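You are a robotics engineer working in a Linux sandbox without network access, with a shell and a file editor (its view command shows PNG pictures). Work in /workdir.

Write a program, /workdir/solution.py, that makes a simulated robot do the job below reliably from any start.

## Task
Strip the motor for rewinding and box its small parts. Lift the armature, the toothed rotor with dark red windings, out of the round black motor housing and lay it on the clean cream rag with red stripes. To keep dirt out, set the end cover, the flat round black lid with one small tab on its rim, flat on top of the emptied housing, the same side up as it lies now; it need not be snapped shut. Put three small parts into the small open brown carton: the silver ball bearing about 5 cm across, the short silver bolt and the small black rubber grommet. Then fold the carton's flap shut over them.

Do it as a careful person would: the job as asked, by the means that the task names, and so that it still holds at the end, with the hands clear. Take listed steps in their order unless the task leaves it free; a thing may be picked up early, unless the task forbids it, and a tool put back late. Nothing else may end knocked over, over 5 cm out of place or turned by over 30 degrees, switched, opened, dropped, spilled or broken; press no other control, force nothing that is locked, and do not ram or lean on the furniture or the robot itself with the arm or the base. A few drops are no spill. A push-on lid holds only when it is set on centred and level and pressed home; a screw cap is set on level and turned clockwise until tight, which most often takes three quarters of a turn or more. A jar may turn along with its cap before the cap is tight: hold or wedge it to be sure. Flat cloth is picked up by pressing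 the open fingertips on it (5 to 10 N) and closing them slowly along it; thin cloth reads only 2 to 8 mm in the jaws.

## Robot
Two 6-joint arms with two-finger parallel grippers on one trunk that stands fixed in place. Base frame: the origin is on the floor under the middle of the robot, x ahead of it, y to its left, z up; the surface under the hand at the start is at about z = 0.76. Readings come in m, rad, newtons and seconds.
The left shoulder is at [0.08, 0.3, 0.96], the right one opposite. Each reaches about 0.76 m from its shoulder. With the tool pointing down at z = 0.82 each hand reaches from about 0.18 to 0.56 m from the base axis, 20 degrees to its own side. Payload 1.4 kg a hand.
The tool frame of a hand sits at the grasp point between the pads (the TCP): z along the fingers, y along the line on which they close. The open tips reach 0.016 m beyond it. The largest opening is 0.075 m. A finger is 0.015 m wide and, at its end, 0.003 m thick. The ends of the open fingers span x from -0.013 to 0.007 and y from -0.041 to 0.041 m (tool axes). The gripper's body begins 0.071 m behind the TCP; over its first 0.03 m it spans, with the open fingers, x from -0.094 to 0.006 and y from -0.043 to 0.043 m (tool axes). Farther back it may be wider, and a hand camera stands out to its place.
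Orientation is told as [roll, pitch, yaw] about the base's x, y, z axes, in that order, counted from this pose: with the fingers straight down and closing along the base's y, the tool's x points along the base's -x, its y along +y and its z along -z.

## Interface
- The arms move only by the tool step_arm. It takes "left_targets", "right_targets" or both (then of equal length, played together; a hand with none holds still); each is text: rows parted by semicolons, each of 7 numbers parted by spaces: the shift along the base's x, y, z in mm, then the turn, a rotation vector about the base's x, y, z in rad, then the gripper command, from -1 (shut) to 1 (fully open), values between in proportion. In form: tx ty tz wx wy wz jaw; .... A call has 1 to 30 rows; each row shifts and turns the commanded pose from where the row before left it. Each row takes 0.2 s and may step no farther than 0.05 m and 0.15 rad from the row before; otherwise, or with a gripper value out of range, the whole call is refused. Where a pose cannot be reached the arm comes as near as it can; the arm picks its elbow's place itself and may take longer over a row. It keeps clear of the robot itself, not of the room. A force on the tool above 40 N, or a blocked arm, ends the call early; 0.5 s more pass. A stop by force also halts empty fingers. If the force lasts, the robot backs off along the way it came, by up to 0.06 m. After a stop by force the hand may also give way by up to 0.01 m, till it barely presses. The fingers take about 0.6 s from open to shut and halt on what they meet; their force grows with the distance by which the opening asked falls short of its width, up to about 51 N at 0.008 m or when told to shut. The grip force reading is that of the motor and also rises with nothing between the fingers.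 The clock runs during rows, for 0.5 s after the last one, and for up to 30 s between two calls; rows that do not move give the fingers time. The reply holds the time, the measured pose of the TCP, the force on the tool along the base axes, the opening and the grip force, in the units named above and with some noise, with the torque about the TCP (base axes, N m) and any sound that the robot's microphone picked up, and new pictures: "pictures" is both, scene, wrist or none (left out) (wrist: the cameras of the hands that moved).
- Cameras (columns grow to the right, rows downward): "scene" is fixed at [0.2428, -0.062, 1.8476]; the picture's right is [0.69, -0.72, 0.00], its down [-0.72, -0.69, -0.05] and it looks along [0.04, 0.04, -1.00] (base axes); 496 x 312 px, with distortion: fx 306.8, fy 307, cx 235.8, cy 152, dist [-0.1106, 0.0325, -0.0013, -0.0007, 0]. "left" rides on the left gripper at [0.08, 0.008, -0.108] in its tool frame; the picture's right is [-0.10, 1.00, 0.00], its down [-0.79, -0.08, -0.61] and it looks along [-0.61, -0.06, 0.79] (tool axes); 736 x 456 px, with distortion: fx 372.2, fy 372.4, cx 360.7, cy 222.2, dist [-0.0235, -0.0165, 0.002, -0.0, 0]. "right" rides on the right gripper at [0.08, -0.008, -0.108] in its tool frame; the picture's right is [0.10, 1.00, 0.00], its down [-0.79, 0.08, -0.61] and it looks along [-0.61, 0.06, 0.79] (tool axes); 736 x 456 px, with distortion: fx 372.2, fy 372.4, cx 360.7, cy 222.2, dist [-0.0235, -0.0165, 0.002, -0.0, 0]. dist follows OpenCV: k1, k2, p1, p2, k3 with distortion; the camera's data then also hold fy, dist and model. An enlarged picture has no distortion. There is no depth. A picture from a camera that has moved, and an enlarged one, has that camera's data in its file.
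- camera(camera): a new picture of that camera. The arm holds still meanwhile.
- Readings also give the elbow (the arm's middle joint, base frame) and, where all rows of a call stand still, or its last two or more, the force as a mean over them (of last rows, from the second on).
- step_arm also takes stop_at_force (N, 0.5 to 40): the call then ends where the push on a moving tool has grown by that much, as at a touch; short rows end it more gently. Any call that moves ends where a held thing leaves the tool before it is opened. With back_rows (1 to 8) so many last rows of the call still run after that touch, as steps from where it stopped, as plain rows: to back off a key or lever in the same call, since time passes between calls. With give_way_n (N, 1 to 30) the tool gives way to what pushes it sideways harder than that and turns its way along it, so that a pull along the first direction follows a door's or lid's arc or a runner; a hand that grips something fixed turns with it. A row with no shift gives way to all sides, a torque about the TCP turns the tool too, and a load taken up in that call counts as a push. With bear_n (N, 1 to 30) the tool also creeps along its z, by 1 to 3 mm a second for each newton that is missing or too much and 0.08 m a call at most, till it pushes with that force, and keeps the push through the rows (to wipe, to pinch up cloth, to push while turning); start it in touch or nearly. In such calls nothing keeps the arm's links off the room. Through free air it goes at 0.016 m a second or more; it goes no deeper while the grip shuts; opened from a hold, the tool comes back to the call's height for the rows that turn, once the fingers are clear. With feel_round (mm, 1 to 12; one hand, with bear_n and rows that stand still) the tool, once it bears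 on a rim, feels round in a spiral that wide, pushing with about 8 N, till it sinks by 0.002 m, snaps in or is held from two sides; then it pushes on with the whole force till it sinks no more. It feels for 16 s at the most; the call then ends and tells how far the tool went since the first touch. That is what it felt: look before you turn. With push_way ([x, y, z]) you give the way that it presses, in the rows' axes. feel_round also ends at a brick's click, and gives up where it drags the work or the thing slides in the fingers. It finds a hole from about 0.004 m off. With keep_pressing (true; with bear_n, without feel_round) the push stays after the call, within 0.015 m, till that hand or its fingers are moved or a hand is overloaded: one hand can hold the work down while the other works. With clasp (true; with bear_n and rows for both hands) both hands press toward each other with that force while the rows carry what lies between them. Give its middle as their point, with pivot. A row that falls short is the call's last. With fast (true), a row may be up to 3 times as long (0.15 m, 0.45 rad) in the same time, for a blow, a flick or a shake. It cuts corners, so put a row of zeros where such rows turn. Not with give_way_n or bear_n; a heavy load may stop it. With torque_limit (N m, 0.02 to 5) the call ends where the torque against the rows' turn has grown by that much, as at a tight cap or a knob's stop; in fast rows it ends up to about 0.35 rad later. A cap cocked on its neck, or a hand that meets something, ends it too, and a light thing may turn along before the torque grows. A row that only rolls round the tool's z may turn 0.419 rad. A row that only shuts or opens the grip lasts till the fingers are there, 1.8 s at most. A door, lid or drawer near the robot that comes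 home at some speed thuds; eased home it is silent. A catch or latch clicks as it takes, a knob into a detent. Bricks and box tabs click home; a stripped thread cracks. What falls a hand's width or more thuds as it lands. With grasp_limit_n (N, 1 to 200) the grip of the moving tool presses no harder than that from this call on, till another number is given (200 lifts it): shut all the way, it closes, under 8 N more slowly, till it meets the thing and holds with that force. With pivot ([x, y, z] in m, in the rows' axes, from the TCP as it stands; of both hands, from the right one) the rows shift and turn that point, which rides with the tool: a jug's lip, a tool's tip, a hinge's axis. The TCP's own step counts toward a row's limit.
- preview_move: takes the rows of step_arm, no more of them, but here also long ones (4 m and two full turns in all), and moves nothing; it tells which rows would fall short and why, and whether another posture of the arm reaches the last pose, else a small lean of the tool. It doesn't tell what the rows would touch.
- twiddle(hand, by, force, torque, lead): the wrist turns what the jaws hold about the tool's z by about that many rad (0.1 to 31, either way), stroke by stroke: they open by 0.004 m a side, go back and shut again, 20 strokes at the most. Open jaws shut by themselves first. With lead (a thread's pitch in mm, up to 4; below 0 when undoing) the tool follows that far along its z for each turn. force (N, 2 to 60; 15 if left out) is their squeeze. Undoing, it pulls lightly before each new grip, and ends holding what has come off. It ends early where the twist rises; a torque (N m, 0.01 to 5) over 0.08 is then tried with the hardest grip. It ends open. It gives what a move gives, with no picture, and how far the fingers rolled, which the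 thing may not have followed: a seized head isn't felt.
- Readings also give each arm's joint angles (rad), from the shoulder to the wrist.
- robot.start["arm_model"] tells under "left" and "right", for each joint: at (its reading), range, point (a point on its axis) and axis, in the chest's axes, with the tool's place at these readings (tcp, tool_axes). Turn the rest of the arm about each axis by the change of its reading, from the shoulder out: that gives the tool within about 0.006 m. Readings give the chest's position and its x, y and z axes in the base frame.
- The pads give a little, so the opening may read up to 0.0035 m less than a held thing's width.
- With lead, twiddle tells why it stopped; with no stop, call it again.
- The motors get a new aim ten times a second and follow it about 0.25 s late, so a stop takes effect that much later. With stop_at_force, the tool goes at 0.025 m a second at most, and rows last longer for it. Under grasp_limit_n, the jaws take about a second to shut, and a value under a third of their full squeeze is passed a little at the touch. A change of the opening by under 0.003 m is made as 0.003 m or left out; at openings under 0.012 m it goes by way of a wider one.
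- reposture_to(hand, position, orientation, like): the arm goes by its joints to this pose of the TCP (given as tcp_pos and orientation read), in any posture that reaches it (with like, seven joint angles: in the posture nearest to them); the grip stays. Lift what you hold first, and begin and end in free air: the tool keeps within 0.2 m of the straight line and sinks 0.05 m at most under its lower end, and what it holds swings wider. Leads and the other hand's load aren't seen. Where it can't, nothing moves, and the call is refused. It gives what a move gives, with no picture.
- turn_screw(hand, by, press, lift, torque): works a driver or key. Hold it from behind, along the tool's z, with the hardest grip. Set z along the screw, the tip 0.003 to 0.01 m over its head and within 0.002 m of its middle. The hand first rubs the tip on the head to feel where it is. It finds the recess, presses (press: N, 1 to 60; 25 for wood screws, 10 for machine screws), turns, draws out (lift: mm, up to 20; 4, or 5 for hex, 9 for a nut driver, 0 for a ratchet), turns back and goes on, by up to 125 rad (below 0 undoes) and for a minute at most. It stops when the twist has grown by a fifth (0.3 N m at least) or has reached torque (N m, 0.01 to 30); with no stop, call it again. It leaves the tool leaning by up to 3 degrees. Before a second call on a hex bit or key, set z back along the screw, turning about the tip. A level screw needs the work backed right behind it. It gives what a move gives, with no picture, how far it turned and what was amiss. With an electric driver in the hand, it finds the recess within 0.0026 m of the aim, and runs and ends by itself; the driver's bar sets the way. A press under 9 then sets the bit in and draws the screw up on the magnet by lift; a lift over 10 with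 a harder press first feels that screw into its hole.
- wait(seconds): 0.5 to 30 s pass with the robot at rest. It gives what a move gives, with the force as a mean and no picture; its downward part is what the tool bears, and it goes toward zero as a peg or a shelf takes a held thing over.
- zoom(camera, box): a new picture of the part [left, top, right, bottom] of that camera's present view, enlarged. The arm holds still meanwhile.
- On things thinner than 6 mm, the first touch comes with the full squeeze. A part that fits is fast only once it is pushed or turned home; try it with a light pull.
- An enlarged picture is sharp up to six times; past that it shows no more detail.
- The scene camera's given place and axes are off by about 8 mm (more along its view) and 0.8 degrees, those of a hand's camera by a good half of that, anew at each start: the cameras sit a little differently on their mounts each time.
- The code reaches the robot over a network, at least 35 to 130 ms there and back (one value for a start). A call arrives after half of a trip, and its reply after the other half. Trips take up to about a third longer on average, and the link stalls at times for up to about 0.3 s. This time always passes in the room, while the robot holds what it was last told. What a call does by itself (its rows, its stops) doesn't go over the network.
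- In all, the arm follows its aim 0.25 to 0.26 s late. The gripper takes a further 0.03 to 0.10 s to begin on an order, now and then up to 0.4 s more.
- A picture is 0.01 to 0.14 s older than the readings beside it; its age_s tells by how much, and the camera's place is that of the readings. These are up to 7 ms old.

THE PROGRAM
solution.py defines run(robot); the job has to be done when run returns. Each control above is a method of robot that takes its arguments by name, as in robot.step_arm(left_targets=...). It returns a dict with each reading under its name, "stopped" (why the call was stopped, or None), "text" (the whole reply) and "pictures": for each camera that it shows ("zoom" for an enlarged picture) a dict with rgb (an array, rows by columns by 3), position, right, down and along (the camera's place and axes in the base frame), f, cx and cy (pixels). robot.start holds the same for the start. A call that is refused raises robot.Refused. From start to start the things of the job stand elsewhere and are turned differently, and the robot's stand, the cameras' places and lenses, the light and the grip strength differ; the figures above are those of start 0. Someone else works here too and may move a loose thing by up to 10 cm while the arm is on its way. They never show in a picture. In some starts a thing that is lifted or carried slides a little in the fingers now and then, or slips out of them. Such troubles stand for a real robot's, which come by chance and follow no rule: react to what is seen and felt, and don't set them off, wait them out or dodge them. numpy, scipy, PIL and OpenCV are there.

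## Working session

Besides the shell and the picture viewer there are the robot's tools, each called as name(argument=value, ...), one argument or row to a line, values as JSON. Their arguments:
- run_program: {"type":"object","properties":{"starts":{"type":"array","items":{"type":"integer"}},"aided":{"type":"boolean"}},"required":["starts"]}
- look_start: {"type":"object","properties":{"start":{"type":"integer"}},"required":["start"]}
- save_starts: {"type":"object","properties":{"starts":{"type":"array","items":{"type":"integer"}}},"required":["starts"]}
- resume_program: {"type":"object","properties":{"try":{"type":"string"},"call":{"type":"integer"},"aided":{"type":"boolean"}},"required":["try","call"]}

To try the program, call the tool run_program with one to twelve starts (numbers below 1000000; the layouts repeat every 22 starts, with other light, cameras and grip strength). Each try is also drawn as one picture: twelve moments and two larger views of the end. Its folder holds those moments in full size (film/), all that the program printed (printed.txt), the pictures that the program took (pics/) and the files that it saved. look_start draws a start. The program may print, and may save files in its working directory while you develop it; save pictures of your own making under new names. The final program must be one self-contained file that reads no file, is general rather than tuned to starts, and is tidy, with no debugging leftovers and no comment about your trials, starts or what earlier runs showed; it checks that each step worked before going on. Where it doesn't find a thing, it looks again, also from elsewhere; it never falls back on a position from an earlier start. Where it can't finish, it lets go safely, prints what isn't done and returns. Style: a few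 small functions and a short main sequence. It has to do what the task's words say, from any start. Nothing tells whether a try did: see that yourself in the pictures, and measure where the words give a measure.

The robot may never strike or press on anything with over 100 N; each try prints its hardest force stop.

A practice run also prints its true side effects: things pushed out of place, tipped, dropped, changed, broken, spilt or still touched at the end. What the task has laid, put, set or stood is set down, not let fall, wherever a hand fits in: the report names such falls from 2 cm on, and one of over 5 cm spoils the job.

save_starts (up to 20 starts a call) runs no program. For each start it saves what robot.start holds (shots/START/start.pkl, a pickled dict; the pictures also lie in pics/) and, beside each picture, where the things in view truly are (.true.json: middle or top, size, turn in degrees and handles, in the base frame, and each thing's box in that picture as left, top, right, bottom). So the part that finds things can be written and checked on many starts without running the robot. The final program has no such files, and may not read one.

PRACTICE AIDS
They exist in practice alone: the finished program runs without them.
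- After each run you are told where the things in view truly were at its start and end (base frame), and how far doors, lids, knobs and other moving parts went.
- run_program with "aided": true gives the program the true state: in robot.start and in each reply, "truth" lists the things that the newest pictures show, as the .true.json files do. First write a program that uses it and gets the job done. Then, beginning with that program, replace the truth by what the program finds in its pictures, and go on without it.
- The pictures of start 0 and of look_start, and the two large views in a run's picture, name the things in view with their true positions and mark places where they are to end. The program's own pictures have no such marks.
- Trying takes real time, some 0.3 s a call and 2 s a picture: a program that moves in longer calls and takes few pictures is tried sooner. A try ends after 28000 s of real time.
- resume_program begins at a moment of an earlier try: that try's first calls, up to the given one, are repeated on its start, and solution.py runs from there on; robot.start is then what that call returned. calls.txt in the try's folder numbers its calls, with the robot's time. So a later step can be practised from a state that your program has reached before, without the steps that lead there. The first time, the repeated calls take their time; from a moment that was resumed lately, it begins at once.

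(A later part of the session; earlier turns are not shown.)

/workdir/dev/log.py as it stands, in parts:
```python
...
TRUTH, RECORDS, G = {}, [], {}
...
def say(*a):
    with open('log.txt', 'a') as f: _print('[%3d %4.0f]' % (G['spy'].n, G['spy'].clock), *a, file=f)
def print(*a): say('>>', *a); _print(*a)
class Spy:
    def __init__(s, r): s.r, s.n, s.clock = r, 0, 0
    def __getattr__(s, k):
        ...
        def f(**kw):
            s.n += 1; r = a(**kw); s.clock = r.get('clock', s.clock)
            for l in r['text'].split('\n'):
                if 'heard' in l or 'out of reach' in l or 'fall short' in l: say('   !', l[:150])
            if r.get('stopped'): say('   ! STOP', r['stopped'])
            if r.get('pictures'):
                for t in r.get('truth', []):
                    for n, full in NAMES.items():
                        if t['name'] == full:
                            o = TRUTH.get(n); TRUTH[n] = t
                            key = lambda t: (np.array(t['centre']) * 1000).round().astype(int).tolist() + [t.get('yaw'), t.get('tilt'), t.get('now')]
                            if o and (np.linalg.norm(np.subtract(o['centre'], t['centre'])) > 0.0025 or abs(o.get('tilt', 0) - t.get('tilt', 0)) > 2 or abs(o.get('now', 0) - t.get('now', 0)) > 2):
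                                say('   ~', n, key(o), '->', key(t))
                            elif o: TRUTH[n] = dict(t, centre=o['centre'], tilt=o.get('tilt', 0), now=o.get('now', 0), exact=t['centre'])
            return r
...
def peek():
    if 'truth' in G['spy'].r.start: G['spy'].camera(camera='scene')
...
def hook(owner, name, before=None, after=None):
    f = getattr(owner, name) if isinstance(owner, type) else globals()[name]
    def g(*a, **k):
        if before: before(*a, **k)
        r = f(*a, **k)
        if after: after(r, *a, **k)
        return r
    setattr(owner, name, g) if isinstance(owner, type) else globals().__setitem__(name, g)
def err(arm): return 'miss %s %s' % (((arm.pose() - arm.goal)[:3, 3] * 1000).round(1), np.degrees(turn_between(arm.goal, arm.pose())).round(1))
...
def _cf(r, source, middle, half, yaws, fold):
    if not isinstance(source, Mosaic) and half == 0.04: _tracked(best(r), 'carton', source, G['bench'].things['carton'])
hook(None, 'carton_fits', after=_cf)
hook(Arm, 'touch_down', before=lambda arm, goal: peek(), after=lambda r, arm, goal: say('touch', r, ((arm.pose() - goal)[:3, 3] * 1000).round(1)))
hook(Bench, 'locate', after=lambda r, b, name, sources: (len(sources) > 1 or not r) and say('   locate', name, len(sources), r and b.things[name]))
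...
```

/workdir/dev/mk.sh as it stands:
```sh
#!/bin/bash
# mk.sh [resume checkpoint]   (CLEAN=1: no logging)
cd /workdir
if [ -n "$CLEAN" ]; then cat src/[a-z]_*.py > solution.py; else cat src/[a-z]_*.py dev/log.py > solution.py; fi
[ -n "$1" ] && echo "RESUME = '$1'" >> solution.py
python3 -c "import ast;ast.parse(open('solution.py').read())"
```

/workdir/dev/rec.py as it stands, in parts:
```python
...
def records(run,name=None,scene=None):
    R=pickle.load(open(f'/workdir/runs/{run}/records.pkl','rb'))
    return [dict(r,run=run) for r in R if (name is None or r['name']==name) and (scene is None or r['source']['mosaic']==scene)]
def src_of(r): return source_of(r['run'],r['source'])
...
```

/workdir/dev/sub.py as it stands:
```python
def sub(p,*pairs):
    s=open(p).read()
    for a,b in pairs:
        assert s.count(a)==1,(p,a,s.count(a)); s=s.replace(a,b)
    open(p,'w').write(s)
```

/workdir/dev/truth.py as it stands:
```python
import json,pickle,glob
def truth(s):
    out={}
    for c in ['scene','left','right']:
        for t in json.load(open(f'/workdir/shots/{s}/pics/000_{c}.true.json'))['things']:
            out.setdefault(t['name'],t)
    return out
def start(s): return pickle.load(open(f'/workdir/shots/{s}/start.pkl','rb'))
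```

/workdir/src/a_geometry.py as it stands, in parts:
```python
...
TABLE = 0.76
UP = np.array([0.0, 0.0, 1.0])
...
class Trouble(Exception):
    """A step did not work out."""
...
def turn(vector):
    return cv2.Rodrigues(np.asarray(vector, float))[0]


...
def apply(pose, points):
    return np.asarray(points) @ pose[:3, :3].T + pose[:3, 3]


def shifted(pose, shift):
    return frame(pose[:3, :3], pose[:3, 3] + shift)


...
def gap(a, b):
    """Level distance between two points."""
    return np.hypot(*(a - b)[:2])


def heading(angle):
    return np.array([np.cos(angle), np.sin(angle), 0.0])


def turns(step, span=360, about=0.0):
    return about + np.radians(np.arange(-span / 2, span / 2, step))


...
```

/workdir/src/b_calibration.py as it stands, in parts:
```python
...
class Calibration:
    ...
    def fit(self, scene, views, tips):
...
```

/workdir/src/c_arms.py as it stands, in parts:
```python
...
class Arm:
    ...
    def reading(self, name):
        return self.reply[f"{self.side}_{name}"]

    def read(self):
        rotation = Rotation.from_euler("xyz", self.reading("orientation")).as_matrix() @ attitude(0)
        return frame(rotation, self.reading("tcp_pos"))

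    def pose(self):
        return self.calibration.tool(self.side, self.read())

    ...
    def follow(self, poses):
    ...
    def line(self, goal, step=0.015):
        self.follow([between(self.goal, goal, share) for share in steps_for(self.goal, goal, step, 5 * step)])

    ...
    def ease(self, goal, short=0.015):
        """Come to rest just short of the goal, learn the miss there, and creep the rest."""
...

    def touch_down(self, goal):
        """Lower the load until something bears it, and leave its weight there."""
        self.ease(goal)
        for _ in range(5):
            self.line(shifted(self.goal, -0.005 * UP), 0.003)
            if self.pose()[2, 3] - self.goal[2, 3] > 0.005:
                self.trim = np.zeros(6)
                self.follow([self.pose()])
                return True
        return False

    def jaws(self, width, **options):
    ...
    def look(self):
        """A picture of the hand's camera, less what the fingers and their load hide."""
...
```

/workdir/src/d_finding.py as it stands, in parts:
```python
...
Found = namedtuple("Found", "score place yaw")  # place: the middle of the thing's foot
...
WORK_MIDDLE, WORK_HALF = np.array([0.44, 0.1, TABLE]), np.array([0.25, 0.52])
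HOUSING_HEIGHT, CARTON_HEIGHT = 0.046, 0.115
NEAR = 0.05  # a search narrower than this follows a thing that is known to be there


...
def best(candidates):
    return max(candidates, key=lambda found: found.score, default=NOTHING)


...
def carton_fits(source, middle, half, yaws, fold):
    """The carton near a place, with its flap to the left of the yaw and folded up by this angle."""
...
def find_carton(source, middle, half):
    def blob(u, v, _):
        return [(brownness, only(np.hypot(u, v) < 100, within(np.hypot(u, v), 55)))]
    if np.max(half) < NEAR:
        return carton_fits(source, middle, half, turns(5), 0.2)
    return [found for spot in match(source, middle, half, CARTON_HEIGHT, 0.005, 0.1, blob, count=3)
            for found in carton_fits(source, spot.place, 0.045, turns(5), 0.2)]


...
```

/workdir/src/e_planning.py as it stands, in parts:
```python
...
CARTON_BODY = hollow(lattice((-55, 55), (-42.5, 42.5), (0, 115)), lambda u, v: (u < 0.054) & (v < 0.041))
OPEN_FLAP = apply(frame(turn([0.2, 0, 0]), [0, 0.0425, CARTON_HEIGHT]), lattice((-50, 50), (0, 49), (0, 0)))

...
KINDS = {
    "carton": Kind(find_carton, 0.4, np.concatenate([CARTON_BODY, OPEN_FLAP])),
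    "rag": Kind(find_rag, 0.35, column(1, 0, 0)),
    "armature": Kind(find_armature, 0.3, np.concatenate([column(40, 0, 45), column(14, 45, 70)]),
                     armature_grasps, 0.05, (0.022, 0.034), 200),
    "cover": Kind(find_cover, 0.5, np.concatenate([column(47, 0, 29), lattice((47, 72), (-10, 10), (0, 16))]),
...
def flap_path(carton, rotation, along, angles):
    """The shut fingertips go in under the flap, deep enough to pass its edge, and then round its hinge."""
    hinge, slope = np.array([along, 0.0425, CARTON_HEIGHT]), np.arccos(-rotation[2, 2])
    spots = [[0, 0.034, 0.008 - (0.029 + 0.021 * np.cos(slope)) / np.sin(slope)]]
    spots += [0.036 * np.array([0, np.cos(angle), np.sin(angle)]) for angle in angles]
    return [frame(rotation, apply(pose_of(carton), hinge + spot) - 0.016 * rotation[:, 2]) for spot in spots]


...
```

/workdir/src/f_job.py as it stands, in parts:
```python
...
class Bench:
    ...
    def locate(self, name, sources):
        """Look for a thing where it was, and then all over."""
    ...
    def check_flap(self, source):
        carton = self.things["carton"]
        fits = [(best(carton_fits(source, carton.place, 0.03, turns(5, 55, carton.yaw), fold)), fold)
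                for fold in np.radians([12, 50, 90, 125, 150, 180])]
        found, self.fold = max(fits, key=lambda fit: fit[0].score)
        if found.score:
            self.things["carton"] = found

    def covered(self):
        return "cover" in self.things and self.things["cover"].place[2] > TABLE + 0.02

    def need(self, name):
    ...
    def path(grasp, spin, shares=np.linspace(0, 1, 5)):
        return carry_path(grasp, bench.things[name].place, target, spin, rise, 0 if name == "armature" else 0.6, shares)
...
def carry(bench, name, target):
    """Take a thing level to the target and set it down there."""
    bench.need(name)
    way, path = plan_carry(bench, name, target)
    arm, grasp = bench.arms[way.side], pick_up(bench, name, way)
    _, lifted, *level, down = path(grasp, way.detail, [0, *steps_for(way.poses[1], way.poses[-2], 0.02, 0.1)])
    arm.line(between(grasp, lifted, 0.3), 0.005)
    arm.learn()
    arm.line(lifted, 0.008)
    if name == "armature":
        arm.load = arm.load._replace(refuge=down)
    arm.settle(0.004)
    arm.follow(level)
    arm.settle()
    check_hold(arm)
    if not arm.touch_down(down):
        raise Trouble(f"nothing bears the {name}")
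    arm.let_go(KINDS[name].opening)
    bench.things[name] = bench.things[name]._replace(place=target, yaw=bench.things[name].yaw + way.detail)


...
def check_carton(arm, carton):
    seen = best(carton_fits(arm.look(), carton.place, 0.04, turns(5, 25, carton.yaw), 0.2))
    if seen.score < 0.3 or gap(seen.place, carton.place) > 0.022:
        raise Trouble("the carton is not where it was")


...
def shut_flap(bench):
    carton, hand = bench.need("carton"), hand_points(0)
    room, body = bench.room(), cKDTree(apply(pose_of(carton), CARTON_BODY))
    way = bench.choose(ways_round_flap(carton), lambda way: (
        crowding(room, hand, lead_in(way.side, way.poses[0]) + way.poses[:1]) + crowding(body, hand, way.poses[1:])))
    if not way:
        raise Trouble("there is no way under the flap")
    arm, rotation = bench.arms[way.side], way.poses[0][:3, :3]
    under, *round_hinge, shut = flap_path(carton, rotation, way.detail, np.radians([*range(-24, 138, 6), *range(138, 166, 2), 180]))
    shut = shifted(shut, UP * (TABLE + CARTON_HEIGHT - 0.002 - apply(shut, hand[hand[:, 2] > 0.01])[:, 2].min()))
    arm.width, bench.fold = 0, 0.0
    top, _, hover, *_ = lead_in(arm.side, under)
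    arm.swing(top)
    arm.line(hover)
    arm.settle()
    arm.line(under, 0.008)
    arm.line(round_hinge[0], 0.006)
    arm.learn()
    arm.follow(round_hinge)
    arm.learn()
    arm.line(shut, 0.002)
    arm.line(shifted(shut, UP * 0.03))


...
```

```bash
cd /workdir && for s in 18; do echo "=== $s"; cat runs/030_start$s/log.txt | cut -c1-200; done; for s in 12 17 19 20 21; do echo "=== $s"; grep -E '>>|!|~|fold|STEP' runs/030_start$s/log.txt | cut -c1-170; done
```

```text
=== 18
[  0    0] == STEP 0 find the things on the table
[ 54   90]    scene carton all ['0.77 (452,-206) -74', '0.38 (679,-115) -28']
[ 54   90]    scene rag all ['0.65 (436,414) 0']
[ 54   90]    scene armature all ['0.74 (486,208) 0', '0.35 (672,0) 0']
[ 54   90]    scene cover all ['0.79 (508,28) -3', '0.28 (468,-247) -171']
[ 54   90]    scene housing all ['0.79 (486,208) 0', '0.58 (506,31) 0']
[ 54   90]    scene bearing all ['0.89 (371,246) 0', '0.49 (511,26) 0']
[ 54   90]    scene grommet all ['0.86 (418,-14) 0', '0.52 (565,27) 0']
[ 54   90]    scene bolt all ['0.77 (477,100) 29', '0.38 (672,83) -14']
[ 64  121] == STEP 1 lay the armature on the rag
[ 65  121] way left cost 0.24 slope 0.00 detail 0.0 joints [-0.11  0.76  1.42  0.97  0.   -1.51]
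[ 65  121] PICK armature
[ 68  136]    left armature 0.69 [2 0] 0
[ 71  139]    left armature 0.61 [1 0] 0
[ 74  143] jaws 0 -> 0.0274 57.7 miss [ 0.4  0.5 -2.5] [0.1 0.1 0.2]
[ 81  152]    ~ armature [480, 230, 797, -90.0, 0, 0] -> [419, 436, 868, -90.0, 0, None]
[ 81  152]    ~ housing [480, 224, 783, -90.0, 0, 0] -> [478, 226, 783, -90.0, 0, None]
[ 89  162] touch True [-0.9 -0.5 -5.7]
[ 90  163] jaws 0.05 -> 0.0504 0.1 miss [-0.4  0.  -0.2] [0.  0.1 0.1]
[ 94  170]    ~ armature [419, 436, 868, -90.0, 0, None] -> [418, 434, 794, -90.0, 0, None]
[101  170] == STEP 2 set the cover on the housing
[102  170] way left cost 0.53 slope 0.60 detail 0.0 joints [-0.54  1.07  1.06  0.47  0.27 -0.41]
[102  170] PICK cover
[105  186]    left cover 0.60 [-3  0] 1
[107  190]    left cover 0.56 [0 0] -1
[111  197] jaws 0 -> 0.0194 57.5 miss [ 2.4 -1.5  3.2] [-0.1 -0.3  0. ]
[119  206]    ~ cover [521, 50, 774, -92.0, 0, 0] -> [489, 232, 844, -92.0, 0, None]
[123  211] touch True [ 0.  -2.2  3.3]
[124  212] jaws 0.036 -> 0.0364 0.0 miss [-0.2 -0.3 -0.2] [ 0.2  0.1 -0.2]
[128  220]    ~ cover [489, 232, 844, -92.0, 0, None] -> [490, 232, 820, -92.0, 0, None]
[135  220] == STEP 3 put the bearing, the bolt and the grommet into the carton
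[135  220] way NONE
[136  220] way left cost 0.00 slope 0.00 detail 0.0 joints [-0.32  0.41  2.2   0.53  0.    1.43]
[136  220] PICK bearing
[140  239]    left bearing 0.88 [1 0] 0
[143  242]    left bearing 0.84 [0 0] 0
[146  246] jaws 0 -> 0.0176 58.1 miss [2.8 0.9 2.5] [ 0.4 -1.  -0.1]
[152  252]    ~ bearing [363, 264, 767, -127.0, 0, 0] -> [332, 115, 787, -120.0, 7, None]
[156  257] touch True [-0.8 -0.8  6.6]
[157  257]    ~ bearing [332, 115, 787, -120.0, 7, None] -> [331, 116, 771, -120.0, 7, None]
[158  258] jaws 0.03 -> 0.0295 0.0 miss [-0.4  0.   0.1] [ 0.   0.1 -0.2]
[163  270]    ~ bearing [331, 116, 771, -120.0, 7, None] -> [331, 116, 767, -120.0, 0, None]
[171  270] way right cost 0.00 slope 0.00 detail None joints [0.88 0.93 1.27 0.94 0.   1.58]
[171  270] PICK bearing
[174  287]    right bearing 0.90 [1 2] 0
[177  290]    right bearing 0.77 [0 0] 0
[180  294] jaws 0 -> 0.0166 57.8 miss [1.8 2.2 5.4] [ 0.6 -0.5  0. ]
[181  294]    ~ bearing [331, 116, 767, -120.0, 0, 0] -> [335, 116, 768, -127.0, 0, None]
[184  299] way right cost 0.80 slope 0.28 detail None joints [ 0.25  0.39  1.54  1.    0.2  -1.56]
[186  306]    ~ bearing [335, 116, 768, -127.0, 0, None] -> [475, -228, 919, 16.0, 16, None]
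[186  306]    right carton 0.40 [ 11 -32] -12
[186  306] >> Setback: the carton is not where it was.
[187  309] jaws 0 -> 0.0166 58.4 miss [-1.2 -1.  -6.9] [-0.1  1.  -0.2]
[190  316]    ~ bearing [475, -228, 919, 16.0, 16, None] -> [358, 143, 927, -127.0, 8, None]
[195  324] touch True [1.5 2.4 5.7]
[196  324]    ~ bearing [358, 143, 927, -127.0, 8, None] -> [336, 115, 768, -127.0, 0, None]
[197  326] jaws 0.0286 -> 0.0284 0.1 miss [-0.8 -0.3 -1.7] [-0.2  0.2  0. ]
[209  336] way right cost 0.00 slope 0.00 detail None joints [0.86 1.01 1.13 1.   0.   1.21]
[209  336] PICK bearing
[212  353]    right bearing 0.88 [-1  4] 0
[215  356]    right bearing 0.84 [ 2 -2] 0
[218  360] jaws 0 -> 0.0158 58.4 miss [-0.5  1.5  4.9] [ 0.7  0.1 -0. ]
[222  364] way right cost 1.10 slope 0.28 detail None joints [ 0.25  0.39  1.54  1.    0.2  -1.56]
[224  371]    ~ bearing [336, 115, 768, -130.0, 0, 0] -> [474, -229, 916, -5.0, 11, None]
[224  371]    right carton 0.40 [7 0] 2
[234  384]    ~ bearing [474, -229, 916, -5.0, 11, None] -> [465, -201, 805, -4.0, 12, None]
[235  386] jaws 0.0208 -> 0.0209 0.1 miss [ 2.5  1.9 -0.4] [-0.  -0.5  0.1]
[245  401]    ~ bearing [465, -201, 805, -4.0, 12, None] -> [466, -204, 771, -15.0, 0, None]
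[252  401]    boxed? bearing Found(score=0.9087345386247727, place=array([ 0.46, -0.22,  0.76]), yaw=0.0)
[253  401] way right cost 0.27 slope 0.50 detail None joints [ 0.8   1.11  0.96  0.6  -0.19  0.36]
[253  401] PICK bolt
[256  418]    right bolt 0.73 [0 0] 7
[259  422]    right bolt 0.73 [0 0] 0
[262  427] jaws 0 -> 0.004 58.5 miss [3.5 1.8 0.6] [ 0.3 -0.5  0.1]
[263  427]    ~ bolt [476, 121, 764, 28.0, 8, 0] -> [468, 118, 768, 18.0, 33, None]
[264  428] jaws 0.028 -> 0.0281 0.0 miss [3.4 1.6 0.3] [ 0.3 -0.5  0.1]
[264  428] >> Setback: the fingers missed the bolt.
[268  439]    ~ bolt [468, 118, 768, 18.0, 33, None] -> [471, 121, 764, 22.0, 60, None]
[275  439]    boxed? bearing Found(score=0.9083939555358584, place=array([ 0.46, -0.22,  0.76]), yaw=0.0)
[276  439] way right cost 0.56 slope 0.50 detail None joints [ 0.8   1.1   0.99  0.59 -0.19  0.37]
[276  439] PICK bolt
[279  455]    right bolt 0.65 [2 1] -7
[282  459]    right bolt 0.62 [0 0] 7
[284  462]    right bolt 0.63 [-2  3] 0
[288  467] jaws 0 -> 0.0036 57.9 miss [3.9 2.7 2.8] [ 0.6 -0.7  0.1]
[289  467]    ~ bolt [471, 121, 764, 22.0, 60, 0] -> [470, 125, 767, 23.0, 92, None]
[290  469] jaws 0.028 -> 0.0277 0.0 miss [3.1 1.8 2.5] [ 0.4 -0.6 -0. ]
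[290  469] >> Setback: the fingers missed the bolt.
[294  479]    ~ bolt [470, 125, 767, 23.0, 92, None] -> [472, 129, 764, 19.0, 120, None]
[301  479]    boxed? bearing Found(score=0.9082849190554296, place=array([ 0.46, -0.22,  0.76]), yaw=0.0)
[301  479] way NONE
[302  479] way left cost 0.22 slope 0.20 detail 0.0 joints [-0.43  0.87  1.38  0.74  0.13 -0.68]
[302  479] PICK bolt
[305  495]    left bolt 0.73 [3 0] 0
[308  499]    left bolt 0.70 [ 0 -1] 0
[311  504] jaws 0 -> 0.0094 58.6 miss [-0.3  0.2 -0.3] [ 0.3  0.1 -0.2]
[317  509]    ~ bolt [472, 129, 764, 19.0, 120, 0] -> [338, 117, 788, 19.0, 120, None]
[323  516] touch True [ 1.8 -0.7  1.4]
[324  516]    ~ bolt [338, 117, 788, 19.0, 120, None] -> [338, 116, 764, 19.0, 120, None]
[325  517] jaws 0.028 -> 0.0281 0.1 miss [ 0.1  0.1 -0. ] [-0.   0.   0.1]
[336  526]    boxed? bearing Found(score=0.9082563465576353, place=array([ 0.46, -0.22,  0.76]), yaw=0.0)
[337  526] way right cost 0.04 slope 0.20 detail None joints [ 0.95  1.01  1.12  0.86 -0.13  0.68]
[337  526] PICK bolt
[340  542]    right bolt 0.78 [0 2] 0
[343  546]    right bolt 0.78 [ 0 -1] 0
[346  551] jaws 0 -> 0.0094 57.6 miss [-0.6 -0.9 -1.5] [-0.4  0.1 -0.1]
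[350  555] way right cost 0.85 slope 0.22 detail None joints [ 0.22  0.43  1.53  1.07 -0.19  1.5 ]
[352  560]    ~ bolt [338, 116, 764, 19.0, 120, 0] -> [449, -146, 931, -68.0, 113, None]
[352  560]    right carton 0.56 [ 8 -1] -1
[360  571]    ~ bolt [449, -146, 931, -68.0, 113, None] -> [461, -167, 806, -69.0, 113, None]
[361  573] jaws 0.0154 -> 0.0151 0.0 miss [-0.9 -0.7 -1.7] [-0.1  0.1  0. ]
[370  585]    ~ bolt [461, -167, 806, -69.0, 113, None] -> [480, -165, 768, -99.0, 8, None]
[377  585]    boxed? bearing Found(score=0.9082160903075943, place=array([ 0.46, -0.22,  0.76]), yaw=0.0)
[378  585] way right cost 0.00 slope 0.00 detail None joints [0.58 0.88 1.35 0.91 0.   1.62]
[378  585] PICK grommet
[381  605]    right grommet 0.90 [0 3] 0
[384  608]    right grommet 0.91 [0 0] 0
[387  614] jaws 0 -> 0.0227 15.4 miss [-0.3 -1.5 -3. ] [-0.3  0.3 -0.2]
[391  618] way right cost 1.23 slope 0.41 detail None joints [ 0.3   0.39  1.55  1.04 -0.38  1.4 ]
[393  621]    ~ grommet [421, 2, 771, -6.0, 0, 0] -> [442, -149, 932, -8.0, 23, None]
[393  621]    right carton 0.66 [ 1 -3] 0
[402  632]    ~ grommet [442, -149, 932, -8.0, 23, None] -> [471, -187, 832, -8.0, 23, None]
[403  634] jaws 0.028700000000000003 -> 0.0288 0.0 miss [-0.1  0.4 -0.6] [ 0.1 -0.3 -0. ]
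[411  645]    ~ grommet [471, -187, 832, -8.0, 23, None] -> [498, -215, 789, 143.0, 106, None]
[418  645]    boxed? bearing Found(score=0.8592440775870145, place=array([ 0.46, -0.22,  0.76]), yaw=0.0)
[418  645] == STEP 4 fold the flap shut
[419  645] way left cost 0.87 slope 1.00 detail -0.03 joints [-0.57  1.12  1.07  0.09 -0.59 -1.12]
[428  684]    ! heard: thud
[433  694]    ~ grommet [498, -215, 789, 143.0, 106, 0] -> [499, -216, 789, 136.0, 109, None]
[433  694]    ~ flap [525, -169, 881, None, 0, 11.7] -> [479, -185, 876, None, None, 180.0]
[440  694] fold 180.0 0.6370199883390072
[440  694] >> The job is done.
[440  694] >> cpu 159
=== 12
[  0    0] == STEP 0 find the things on the table
[ 83   88] == STEP 1 lay the armature on the rag
[100  148]    ~ armature [430, 230, 797, -90.0, 0, 0] -> [368, 438, 867, -90.0, 1, None]
[111  163]    ~ armature [368, 438, 867, -90.0, 1, None] -> [369, 437, 793, -90.0, 0, None]
[125  163] == STEP 2 set the cover on the housing
[142  199]    ~ cover [418, 65, 774, 4.0, 0, 0] -> [425, 241, 845, 4.0, 0, None]
[154  218]    ~ cover [425, 241, 845, 4.0, 0, None] -> [426, 241, 820, 4.0, 0, None]
[168  218] == STEP 3 put the bearing, the bolt and the grommet into the carton
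[184  255]    ~ bearing [254, 282, 767, -85.0, 0, 0] -> [303, -36, 805, -91.0, 5, None]
[192  262]    ~ bearing [303, -36, 805, -91.0, 5, None] -> [302, -35, 770, -91.0, 5, None]
[197  274]    ~ bearing [302, -35, 770, -91.0, 5, None] -> [301, -35, 767, -91.0, 0, None]
[227  304]    ~ bearing [301, -35, 767, -97.0, 0, 0] -> [352, -216, 924, -69.0, 13, None]
[237  316]    ~ bearing [352, -216, 924, -69.0, 13, None] -> [385, -221, 811, -69.0, 13, None]
[247  329]    ~ bearing [385, -221, 811, -69.0, 13, None] -> [385, -222, 771, -69.0, 0, None]
[283  371]    ~ bolt [327, 164, 764, -81.0, 8, 0] -> [349, -212, 933, 171.0, 7, None]
[293  383]    ~ bolt [349, -212, 933, 171.0, 7, None] -> [372, -214, 806, 170.0, 7, None]
[303  396]    ~ bolt [372, -214, 806, 170.0, 7, None] -> [362, -190, 768, 12.0, 60, None]
[335  434]    ~ grommet [245, 87, 771, -131.0, 0, 0] -> [352, -207, 937, -131.0, 22, None]
[343  445]    ~ grommet [352, -207, 937, -131.0, 22, None] -> [394, -226, 830, -131.0, 22, None]
[352  457]    ~ grommet [394, -226, 830, -131.0, 22, None] -> [398, -227, 790, -132.0, 0, None]
[366  457] == STEP 4 fold the flap shut
[374  491]    ! heard: thud
[379  498]    ~ flap [382, -288, 881, None, 0, 11.2] -> [392, -239, 876, None, None, 180.0]
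[393  498] fold 180.0 0.6587732468063148
[393  498] >> The job is done.
[393  498] >> cpu 132
=== 17
[  0    0] == STEP 0 find the things on the table
[ 82  119] == STEP 1 lay the armature on the rag
[ 99  150]    ~ armature [430, 230, 797, -90.0, 0, 0] -> [362, 438, 865, -89.0, 2, None]
[ 99  150]    ~ housing [430, 224, 783, -90.0, 0, 0] -> [427, 226, 783, -90.0, 0, None]
[110  164]    ~ armature [362, 438, 865, -89.0, 2, None] -> [363, 436, 793, -89.0, 1, None]
[128  164] == STEP 2 set the cover on the housing
[147  200]    ~ cover [471, 50, 774, -89.0, 0, 0] -> [443, 233, 845, -89.0, 0, None]
[157  214]    ~ cover [443, 233, 845, -89.0, 0, None] -> [440, 233, 820, -89.0, 0, None]
[175  214] == STEP 3 put the bearing, the bolt and the grommet into the carton
[183  237]    ~ bearing [263, 241, 767, -74.0, 0, 0] -> [317, 202, 767, -74.0, 0, None]
[183  237] >> Setback: the bearing is not where it was.
[217  274]    ~ bearing [317, 202, 767, -74.0, 0, 0] -> [320, 201, 768, -78.0, 0, None]
[222  283]    ~ bearing [320, 201, 768, -78.0, 0, None] -> [347, -199, 923, -58.0, 14, None]
[231  294]    ~ bearing [347, -199, 923, -58.0, 14, None] -> [359, -174, 808, -59.0, 15, None]
[241  309]    ~ bearing [359, -174, 808, -59.0, 15, None] -> [361, -174, 771, -58.0, 0, None]
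[272  336]    ~ bolt [288, 173, 764, -11.0, 8, 0] -> [287, 178, 766, -5.0, 15, None]
[277  345]    ~ bolt [287, 178, 766, -5.0, 15, None] -> [346, -200, 931, 58.0, 25, None]
[286  356]    ~ bolt [346, -200, 931, 58.0, 25, None] -> [352, -173, 807, 59.0, 24, None]
[296  371]    ~ bolt [352, -173, 807, 59.0, 24, None] -> [361, -172, 773, -114.0, 65, None]
[330  409]    ~ grommet [350, 4, 771, -85.0, 0, 0] -> [345, -195, 938, -12.0, 22, None]
[338  420]    ~ grommet [345, -195, 938, -12.0, 22, None] -> [371, -160, 828, -13.0, 22, None]
[347  433]    ~ grommet [371, -160, 828, -13.0, 22, None] -> [385, -143, 776, -43.0, 90, None]
[365  433] == STEP 4 fold the flap shut
[374  471]    ! heard: thud
[379  481]    ~ flap [312, -128, 881, None, 0, 11.7] -> [355, -151, 876, None, None, 180.0]
[397  481] fold 180.0 0.6790798637560757
[397  481] >> The job is done.
[397  481] >> cpu 131
=== 19
[  0    0] == STEP 0 find the things on the table
[ 74   90] == STEP 1 lay the armature on the rag
[ 88  147]    ! STOP stopped in row 1 (left hand): the held thing left the tool; the commanded pose is now the measured one
[ 88  147] >> Setback: the left arm stopped: stopped in row 1 (left hand): the held thing left the tool; the commanded pose is now the measured one.
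[ 94  156]    ~ armature [430, 230, 797, -90.0, 0, 0] -> [432, 228, 801, -92.0, 32, None]
[127  190]    ~ armature [432, 228, 801, -89.0, 32, 0] -> [372, 434, 862, -91.0, 17, None]
[127  190]    ~ housing [430, 224, 783, -90.0, 0, 0] -> [427, 225, 783, -90.0, 0, None]
[138  207]    ~ armature [372, 434, 862, -91.0, 17, None] -> [377, 437, 793, -91.0, 21, None]
[152  207] == STEP 2 set the cover on the housing
[170  243]    ~ cover [471, 50, 774, -90.0, 0, 0] -> [440, 231, 844, -90.0, 1, None]
[180  257]    ~ cover [440, 231, 844, -90.0, 1, None] -> [440, 231, 820, -91.0, 0, None]
[194  257] == STEP 3 put the bearing, the bolt and the grommet into the carton
[202  280]    ~ bearing [242, 234, 767, 104.0, 0, 0] -> [300, 162, 767, 105.0, 0, None]
[202  280] >> Setback: the bearing is not where it was.
[235  319]    ~ bearing [300, 162, 767, 105.0, 0, 0] -> [304, 163, 768, 97.0, 1, None]
[240  328]    ~ bearing [304, 163, 768, 97.0, 1, None] -> [248, -151, 923, 105.0, 20, None]
[249  339]    ~ bearing [248, -151, 923, 105.0, 20, None] -> [282, -168, 811, 104.0, 20, None]
[259  353]    ~ bearing [282, -168, 811, 104.0, 20, None] -> [284, -171, 771, 106.0, 0, None]
[274  353]    ! left hand would fall short: row 11, 12, 13 (row 11: the arm would meet the robot's body; short by 0.017 m and 0.0 rad; no clear posture reaches the la
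[275  353]    ! left hand would fall short: row 13 (row 13: the arm would meet the robot's body; short by 0.025 m and 0.0 rad; no clear posture reaches the last pose 
[276  353]    ! left hand would fall short: row 13 (row 13: the arm would meet the robot's body; short by 0.024 m and 0.0 rad; no clear posture reaches the last pose 
[293  386]    ~ bolt [344, 264, 764, 0.0, 8, 0] -> [289, 121, 790, -60.0, 8, None]
[299  391]    ~ bolt [289, 121, 790, -60.0, 8, None] -> [288, 121, 764, -60.0, 8, None]
[330  430]    ~ bolt [288, 121, 764, -60.0, 8, 0] -> [286, 119, 764, -55.0, 8, None]
[335  441]    ~ bolt [286, 119, 764, -55.0, 8, None] -> [243, -146, 932, 156.0, 10, None]
[344  453]    ~ bolt [243, -146, 932, 156.0, 10, None] -> [265, -160, 803, 155.0, 9, None]
[354  466]    ~ bolt [265, -160, 803, 155.0, 9, None] -> [248, -157, 768, -23.0, 172, None]
[384  503]    ~ grommet [317, -5, 771, 154.0, 0, 0] -> [246, -154, 938, 154.0, 22, None]
[393  514]    ~ grommet [246, -154, 938, 154.0, 22, None] -> [289, -170, 833, 154.0, 22, None]
[402  526]    ~ grommet [289, -170, 833, 154.0, 22, None] -> [299, -205, 776, 118.0, 90, None]
[416  526] == STEP 4 fold the flap shut
[424  562]    ! heard: thud
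[429  572]    ~ flap [317, -115, 881, None, 0, 11.7] -> [294, -157, 876, None, None, 180.0]
[443  572] fold 180.0 0.6694723646340003
[443  572] >> The job is done.
[443  572] >> cpu 149
=== 20
[  0    0] == STEP 0 find the things on the table
[ 71  123] == STEP 1 lay the armature on the rag
[ 88  155]    ~ armature [430, 230, 797, -90.0, 0, 0] -> [368, 438, 865, -90.0, 0, None]
[ 99  170]    ~ armature [368, 438, 865, -90.0, 0, None] -> [370, 439, 793, -90.0, 1, None]
[108  170] == STEP 2 set the cover on the housing
[124  206]    ~ cover [416, 58, 774, -3.0, 0, 0] -> [428, 244, 843, -3.0, 1, None]
[135  224]    ~ cover [428, 244, 843, -3.0, 1, None] -> [430, 242, 820, -3.0, 0, None]
[144  224] == STEP 3 put the bearing, the bolt and the grommet into the carton
[156  250]    ~ bearing [243, 177, 767, 172.0, 0, 0] -> [245, 179, 768, 169.0, 0, None]
[161  258]    ~ bearing [245, 179, 768, 169.0, 0, None] -> [239, -80, 924, 169.0, 21, None]
[170  270]    ~ bearing [239, -80, 924, 169.0, 21, None] -> [278, -92, 811, 169.0, 21, None]
[180  285]    ~ bearing [278, -92, 811, 169.0, 21, None] -> [280, -94, 771, 168.0, 0, None]
[207  320]    ~ bolt [326, 27, 764, -160.0, 8, 0] -> [234, -75, 932, 165.0, 31, None]
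[217  333]    ~ bolt [234, -75, 932, 165.0, 31, None] -> [259, -82, 801, 164.0, 31, None]
[227  347]    ~ bolt [259, -82, 801, 164.0, 31, None] -> [247, -68, 768, 16.0, 120, None]
[249  378]    ~ grommet [260, 61, 771, -135.0, 0, 0] -> [261, 58, 771, -130.0, 1, None]
[254  385]    ~ grommet [261, 58, 771, -130.0, 1, None] -> [234, -85, 935, -119.0, 23, None]
[262  398]    ~ grommet [234, -85, 935, -119.0, 23, None] -> [280, -90, 829, -119.0, 23, None]
[271  411]    ~ grommet [280, -90, 829, -119.0, 23, None] -> [279, -92, 789, -74.0, 57, None]
[280  411] == STEP 4 fold the flap shut
[281  411]    ! right hand would fall short: row 4, 5, 6, 7, 8 (row 4: the arm would meet the robot's body; short by 0.018 m and 0.07 rad; another posture of the arm 
[282  411]    ! right hand would fall short: row 4, 5, 6, 7, 8, 9, 10, 11, 12 (row 4: the arm would meet the robot's body; short by 0.041 m and 0.157 rad; another pos
[283  411]    ! right hand would fall short: row 6, 7 (row 6: the arm would meet the robot's body; short by 0.035 m and 0.0 rad; another posture of the arm reaches th
[291  447]    ! heard: thud
[296  455]    ~ flap [261, -156, 881, None, 0, 11.7] -> [275, -109, 876, None, None, 180.0]
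[305  455] fold 180.0 0.7113437926682448
[305  455] >> The job is done.
[305  455] >> cpu 115
=== 21
[  0    0] == STEP 0 find the things on the table
[ 81   91] == STEP 1 lay the armature on the rag
[ 99  154]    ~ armature [430, 180, 797, -90.0, 0, 0] -> [370, 388, 867, -90.0, 1, None]
[109  169]    ~ armature [370, 388, 867, -90.0, 1, None] -> [369, 387, 794, -89.0, 0, None]
[123  169] == STEP 2 set the cover on the housing
[141  206]    ~ cover [471, 0, 774, -90.0, 0, 0] -> [441, 179, 848, -90.0, 0, None]
[151  222]    ~ cover [441, 179, 848, -90.0, 0, None] -> [442, 180, 820, -91.0, 0, None]
[165  222] == STEP 3 put the bearing, the bolt and the grommet into the carton
[178  251]    ! STOP stopped in row 5 (right hand): the held thing left the tool; the commanded pose is now the measured one
[178  251] >> Setback: the right arm stopped: stopped in row 5 (right hand): the held thing left the tool; the commanded pose is now the measured one.
[180  252]    ~ bearing [314, 189, 767, 77.0, 0, 0] -> [306, 175, 767, 79.0, 0, None]
[217  299]    ~ bearing [306, 175, 767, 73.0, 0, 0] -> [250, -147, 924, 91.0, 15, None]
[226  311]    ~ bearing [250, -147, 924, 91.0, 15, None] -> [278, -156, 804, 91.0, 15, None]
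[236  325]    ~ bearing [278, -156, 804, 91.0, 15, None] -> [280, -157, 771, 100.0, 0, None]
[268  365]    ~ bolt [330, 122, 764, -47.0, 8, 0] -> [244, -144, 929, 172.0, 9, None]
[277  377]    ~ bolt [244, -144, 929, 172.0, 9, None] -> [268, -156, 803, 170.0, 10, None]
[287  391]    ~ bolt [268, -156, 803, 170.0, 10, None] -> [283, -152, 773, -156.0, 90, None]
[319  430]    ~ grommet [322, 64, 771, -84.0, 0, 0] -> [251, -138, 935, -75.0, 22, None]
[327  441]    ~ grommet [251, -138, 935, -75.0, 22, None] -> [292, -166, 833, -75.0, 22, None]
[336  454]    ~ grommet [292, -166, 833, -75.0, 22, None] -> [318, -169, 776, -90.0, 90, None]
[350  454] == STEP 4 fold the flap shut
[358  491]    ! heard: thud
[363  500]    ~ flap [314, -100, 881, None, 0, 11.7] -> [298, -147, 876, None, None, 180.0]
[377  500] fold 180.0 0.6403020213414509
[377  500] >> The job is done.
[377  500] >> cpu 131
```

```bash
cd /workdir && cat dev/off.py | head -30; cat > tmp/cc.py <<'E'
exec(open('/workdir/dev/rec.py').read())
import glob,os,time
for run in sorted(glob.glob('runs/030_*')):
    run=os.path.basename(run)
    for r in records(run,'t_carton'):
        v=src_of(r); c=Found(*r['thing'])
        t=time.time()
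        here=best(carton_fits(v,c.place,0.016,turns(5,15,c.yaw+np.radians(2.5)),0.2))
        wide=Found(*r['found'][0])
        out=[]
        for ang,d in [(0,.03),(1.5,.03),(3,.04),(4.5,.04),(0.7,.07),(2.5,.07),(5,.09)]:
            p=c.place+d*heading(ang)
            h=best(carton_fits(v,p,0.016,turns(5,15,c.yaw+np.radians(2.5)),0.2)); w=best(carton_fits(v,p,0.04,turns(5,25,c.yaw),0.2))
            out.append('%.2f/%.2f'%(h.score,w.score))
        print(run,r['n'],'here %.2f'%here.score,((here.place-c.place)[:2]*1000).round(),'wide %.2f'%wide.score,' moved:',*out,flush=True)
E
python3 tmp/cc.py
```

```text
import sys,json,glob,pickle,numpy as np,cv2
from PIL import Image
src=''.join(open(f).read() for f in sorted(glob.glob('/workdir/src/[a-z]_*.py')))
exec(src+open('/workdir/dev/dbg.py').read(),globals())
def load(p):
    p=p[:-4] if p.endswith('.png') else p
    d=json.load(open(p+'.json')); d['rgb']=np.array(Image.open(p+'.png').convert('RGB')); return View(d)
def save(im,p='/workdir/tmp/a.png'): Image.fromarray(np.clip(im,0,255).astype(np.uint8)).save(p)
def topview(im): return im[::-1,::-1]
def unpack(d):
    v=View.__new__(View); v.__dict__.update(d); v.free=np.ones(v.rgb.shape[:2],np.uint8); return v
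def data(run):
    D=pickle.load(open(f'/workdir/runs/{run}/data.pkl','rb'))
    D['mosaic']=Mosaic([unpack(d) for d in D['mosaic']],None)
    L=[]
    for n,side,read,d in D['looks']:
        v=unpack(d); v.side,v.read,v.name=side,read,n; L.append(v)
    D['looks']=L
    return D
sys.path.insert(0,'/workdir/dev'); from mont import mont
def wood_of(s):
    return wood_colour(s)
_data=data
def data(run):
    D=_data(run)
    for s in [D['mosaic']]+D['looks']: s.wood=wood_of(s)
    return D
from truth import truth
def raw_mosaic(run,n=30):
    fs=sorted(glob.glob(f'/workdir/runs/{run}/pics/*_zoom.png')); vs=[]; last=None
030_start12 227 here 0.48 [-1. -8.] wide 0.49  moved: 0.00/0.49 0.00/0.00 0.42/0.49 0.27/0.49 0.17/0.00 0.00/0.00 0.00/0.20
030_start12 283 here 0.61 [-0.  2.] wide 0.60  moved: 0.39/0.59 0.00/0.60 0.44/0.55 0.32/0.59 0.00/0.00 0.00/0.43 0.00/0.30
030_start12 335 here 0.67 [-0. -0.] wide 0.65  moved: 0.44/0.65 0.00/0.65 0.00/0.00 0.00/0.65 0.11/0.00 0.00/0.46 0.00/0.00
030_start17 222 here 0.47 [ 1. -2.] wide 0.46  moved: 0.00/0.44 0.00/0.47 0.00/0.47 0.00/0.46 0.00/0.14 0.00/0.00 0.00/0.00
030_start17 277 here 0.62 [ 2. -1.] wide 0.62  moved: 0.00/0.62 0.39/0.62 0.00/0.62 0.42/0.62 0.00/0.00 0.00/0.00 0.00/0.00
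030_start17 330 here 0.60 [ 1. -1.] wide 0.60  moved: 0.00/0.59 0.46/0.60 0.00/0.00 0.00/0.60 0.00/0.00 0.00/0.00 0.00/0.00
030_start18 186 here 0.40 [ 7. -0.] wide 0.40  moved: 0.00/0.00 0.23/0.41 0.00/0.39 0.00/0.43 0.00/0.00 0.09/0.15 0.24/0.00
030_start18 224 here 0.40 [8. 0.] wide 0.40  moved: 0.00/0.41 0.23/0.40 0.00/0.39 0.00/0.39 0.00/0.00 0.00/0.00 0.25/0.30
030_start18 352 here 0.57 [ 7. -2.] wide 0.56  moved: 0.00/0.58 0.39/0.57 0.00/0.00 0.00/0.56 0.00/0.00 0.00/0.00 0.00/0.00
030_start18 393 here 0.67 [ 1. -3.] wide 0.66  moved: 0.00/0.66 0.49/0.65 0.00/0.00 0.00/0.67 0.09/0.00 0.00/0.00 0.00/0.00
030_start19 240 here 0.48 [6. 3.] wide 0.49  moved: 0.00/0.48 0.00/0.49 0.00/0.39 0.00/0.45 0.00/0.00 0.00/0.39 0.00/0.00
030_start19 335 here 0.61 [5. 4.] wide 0.62  moved: 0.45/0.62 0.00/0.62 0.00/0.00 0.00/0.59 0.00/0.00 0.34/0.44 0.00/0.20
030_start19 384 here 0.63 [6. 6.] wide 0.64  moved: 0.00/0.59 0.00/0.64 0.00/0.00 0.00/0.64 0.00/0.00 0.00/0.00 0.03/0.00
030_start2 277 here 0.51 [-2.  7.] wide 0.50  moved: 0.00/0.50 0.00/0.51 0.43/0.50 0.00/0.43 0.14/0.00 0.00/0.00 0.07/0.00
030_start2 330 here 0.63 [-1. -3.] wide 0.64  moved: 0.48/0.64 0.33/0.64 0.00/0.63 0.00/0.63 0.00/0.00 0.22/0.00 0.00/0.00
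030_start2 381 here 0.67 [-2. -3.] wide 0.67  moved: 0.00/0.67 0.00/0.67 0.00/0.68 0.00/0.67 0.11/0.00 0.23/0.00 0.00/0.00
030_start20 161 here 0.53 [  0. -10.] wide 0.52  moved: 0.00/0.52 0.00/0.00 0.48/0.00 0.29/0.53 0.00/0.13 0.00/0.00 0.00/0.00
030_start20 207 here 0.57 [3. 2.] wide 0.57  moved: 0.47/0.57 0.00/0.57 0.43/0.00 0.30/0.58 0.00/0.00 0.00/0.43 0.17/0.00
030_start20 254 here 0.65 [4. 0.] wide 0.64  moved: 0.47/0.64 0.00/0.64 0.00/0.00 0.00/0.00 0.04/0.00 0.00/0.45 0.00/0.25
030_start21 217 here 0.48 [4. 4.] wide 0.45  moved: 0.00/0.45 0.27/0.45 0.43/0.43 0.00/0.44 0.00/0.00 0.26/0.43 0.00/0.00
030_start21 268 here 0.64 [5. 5.] wide 0.64  moved: 0.00/0.65 0.41/0.65 0.46/0.00 0.00/0.62 0.16/0.00 0.00/0.46 0.00/0.00
030_start21 319 here 0.61 [ 3. -5.] wide 0.61  moved: 0.45/0.61 0.00/0.61 0.45/0.00 0.00/0.61 0.11/0.00 0.00/0.48 0.00/0.14
030_start9 194 here 0.48 [-0. -2.] wide 0.43  moved: 0.28/0.48 0.00/0.46 0.00/0.00 0.44/0.41 0.16/0.00 0.00/0.00 0.00/0.00
030_start9 249 here 0.61 [-0. -1.] wide 0.60  moved: 0.37/0.61 0.00/0.59 0.00/0.00 0.00/0.60 0.00/0.00 0.00/0.00 0.29/0.00
030_start9 301 here 0.64 [-0. -0.] wide 0.62  moved: 0.39/0.61 0.43/0.62 0.00/0.00 0.00/0.61 0.28/0.00 0.00/0.18 0.00/0.33
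```

```bash
cd /workdir && cat dev/sub.py && cat > tmp/e.py <<'E'
exec(open('/workdir/dev/sub.py').read())
sub('src/f_job.py',
('''    seen = best(carton_fits(arm.look(), carton.place, 0.04, turns(5, 25, carton.yaw), 0.2))
    if seen.score < 0.3 or gap(seen.place, carton.place) > 0.022:
''','''    """The carton has to fit the hand camera's picture where it was, and no better close by."""
    view = arm.look()
    here, close_by = (best(carton_fits(view, carton.place, half, turns(5, 20, carton.yaw), OPEN_FOLD)) for half in (0.016, 0.04))
    if here.score < max(0.3, close_by.score - 0.04):
'''),
('''        found, self.fold = max(fits, key=lambda fit: fit[0].score)
        if found.score:
            self.things["carton"] = found
''','''        found, self.fold = max(fits, key=lambda fit: fit[0].score)
        if found.score >= KINDS["carton"].least:
            self.things["carton"] = found
        else:
            self.fold = OPEN_FOLD
            self.locate("carton", [source])
'''),
('''    under, *round_hinge, shut = flap_path(carton, rotation, way.detail, np.radians([*range(-24, 138, 6), *range(138, 166, 2), 180]))
    shut = shifted(shut, UP * (TABLE + CARTON_HEIGHT - 0.002 - apply(shut, hand[hand[:, 2] > 0.01])[:, 2].min()))
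    arm.width, bench.fold = 0, 0.0
''','''    angles = np.radians([*range(-24, 126, 6), *range(126, 156, 2), 180])
    under, *round_hinge, shut = flap_path(carton, rotation, way.detail, angles)
    shut = shifted(shut, UP * (TABLE + CARTON_HEIGHT - apply(shut, hand[hand[:, 2] > 0.01])[:, 2].min()))
    arm.width, bench.fold = 0, OPEN_FOLD
'''),
('''    arm.line(shut, 0.002)
    arm.line(shifted(shut, UP * 0.03))
''','''    arm.line(shut, 0.001)
    arm.press_down()
    arm.line(shifted(shut, UP * 0.03))
'''),
('''    if not arm.touch_down(down):
        raise Trouble(f"nothing bears the {name}")
''','''    arm.touch_down(down)
'''),
)
sub('src/c_arms.py',
('''    def touch_down(self, goal):
        """Lower the load until something bears it, and leave its weight there."""
        self.ease(goal)
        for _ in range(5):
            self.line(shifted(self.goal, -0.005 * UP), 0.003)
            if self.pose()[2, 3] - self.goal[2, 3] > 0.005:
                self.trim = np.zeros(6)
                self.follow([self.pose()])
                return True
        return False
''','''    def press_down(self):
        """Sink until something holds the hand up, and then stop pressing."""
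        for _ in range(5):
            self.line(shifted(self.goal, -0.005 * UP), 0.003)
            if self.pose()[2, 3] - self.goal[2, 3] > 0.005:
                self.trim = np.zeros(6)
                return self.follow([self.pose()])
        raise Trouble(f"the {self.side} hand met nothing beneath it")

    def touch_down(self, goal):
        self.ease(goal)
        self.press_down()
'''))
sub('src/d_finding.py',
('''HOUSING_HEIGHT, CARTON_HEIGHT = 0.046, 0.115
''','''HOUSING_HEIGHT, CARTON_HEIGHT = 0.046, 0.115
OPEN_FOLD = 0.2  # the open flap's angle over the level
'''),
('''        return carton_fits(source, middle, half, turns(5), 0.2)''','''        return carton_fits(source, middle, half, turns(5), OPEN_FOLD)'''),
('''0.045, turns(5), 0.2)]''','''0.045, turns(5), OPEN_FOLD)]'''))
sub('src/e_planning.py',('turn([0.2, 0, 0])','turn([OPEN_FOLD, 0, 0])'))
sub('dev/log.py',
("hook(Arm, 'touch_down', before=lambda arm, goal: peek(), after=lambda r, arm, goal: say('touch', r, ((arm.pose() - goal)[:3, 3] * 1000).round(1)))",
 "hook(Arm, 'press_down', before=lambda arm: (peek(), G.update(g=arm.goal, e=err(arm), n0=G['spy'].n, f=arm.reading('force'))), after=lambda r, arm: say('touch', G['e'], 'steps', G['spy'].n - G['n0'] - 1, ((arm.pose() - G['g'])[:3, 3] * 1000).round(1), G['f'], G['spy'].last[-2][arm.side + '_force']))"),
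("s.r, s.n, s.clock = r, 0, 0","s.r, s.n, s.clock, s.last = r, 0, 0, []"),
("s.clock = r.get('clock', s.clock)","s.clock = r.get('clock', s.clock); s.last = s.last[-2:] + [r]"),
("if not isinstance(source, Mosaic) and half == 0.04:","if not isinstance(source, Mosaic) and half in (0.016, 0.04):"))
E
python3 tmp/e.py; grep -n "STEP 4" runs/030_start{2,9}/log.txt; dev/mk.sh 030_start2/ck_4.pkl
```

```text
def sub(p,*pairs):
    s=open(p).read()
    for a,b in pairs:
        assert s.count(a)==1,(p,a,s.count(a)); s=s.replace(a,b)
    open(p,'w').write(s)
runs/030_start2/log.txt:89:[413  492] == STEP 4 fold the flap shut
runs/030_start9/log.txt:68:[334  407] == STEP 4 fold the flap shut
```

```bash
cd /workdir && dev/mk.sh && tail -3 solution.py
```

```text
        print(traceback.format_exc())
    pickle.dump(RECORDS, open('records.pkl', 'wb'))
    print('cpu %.0f' % (time.process_time() - t0))
```

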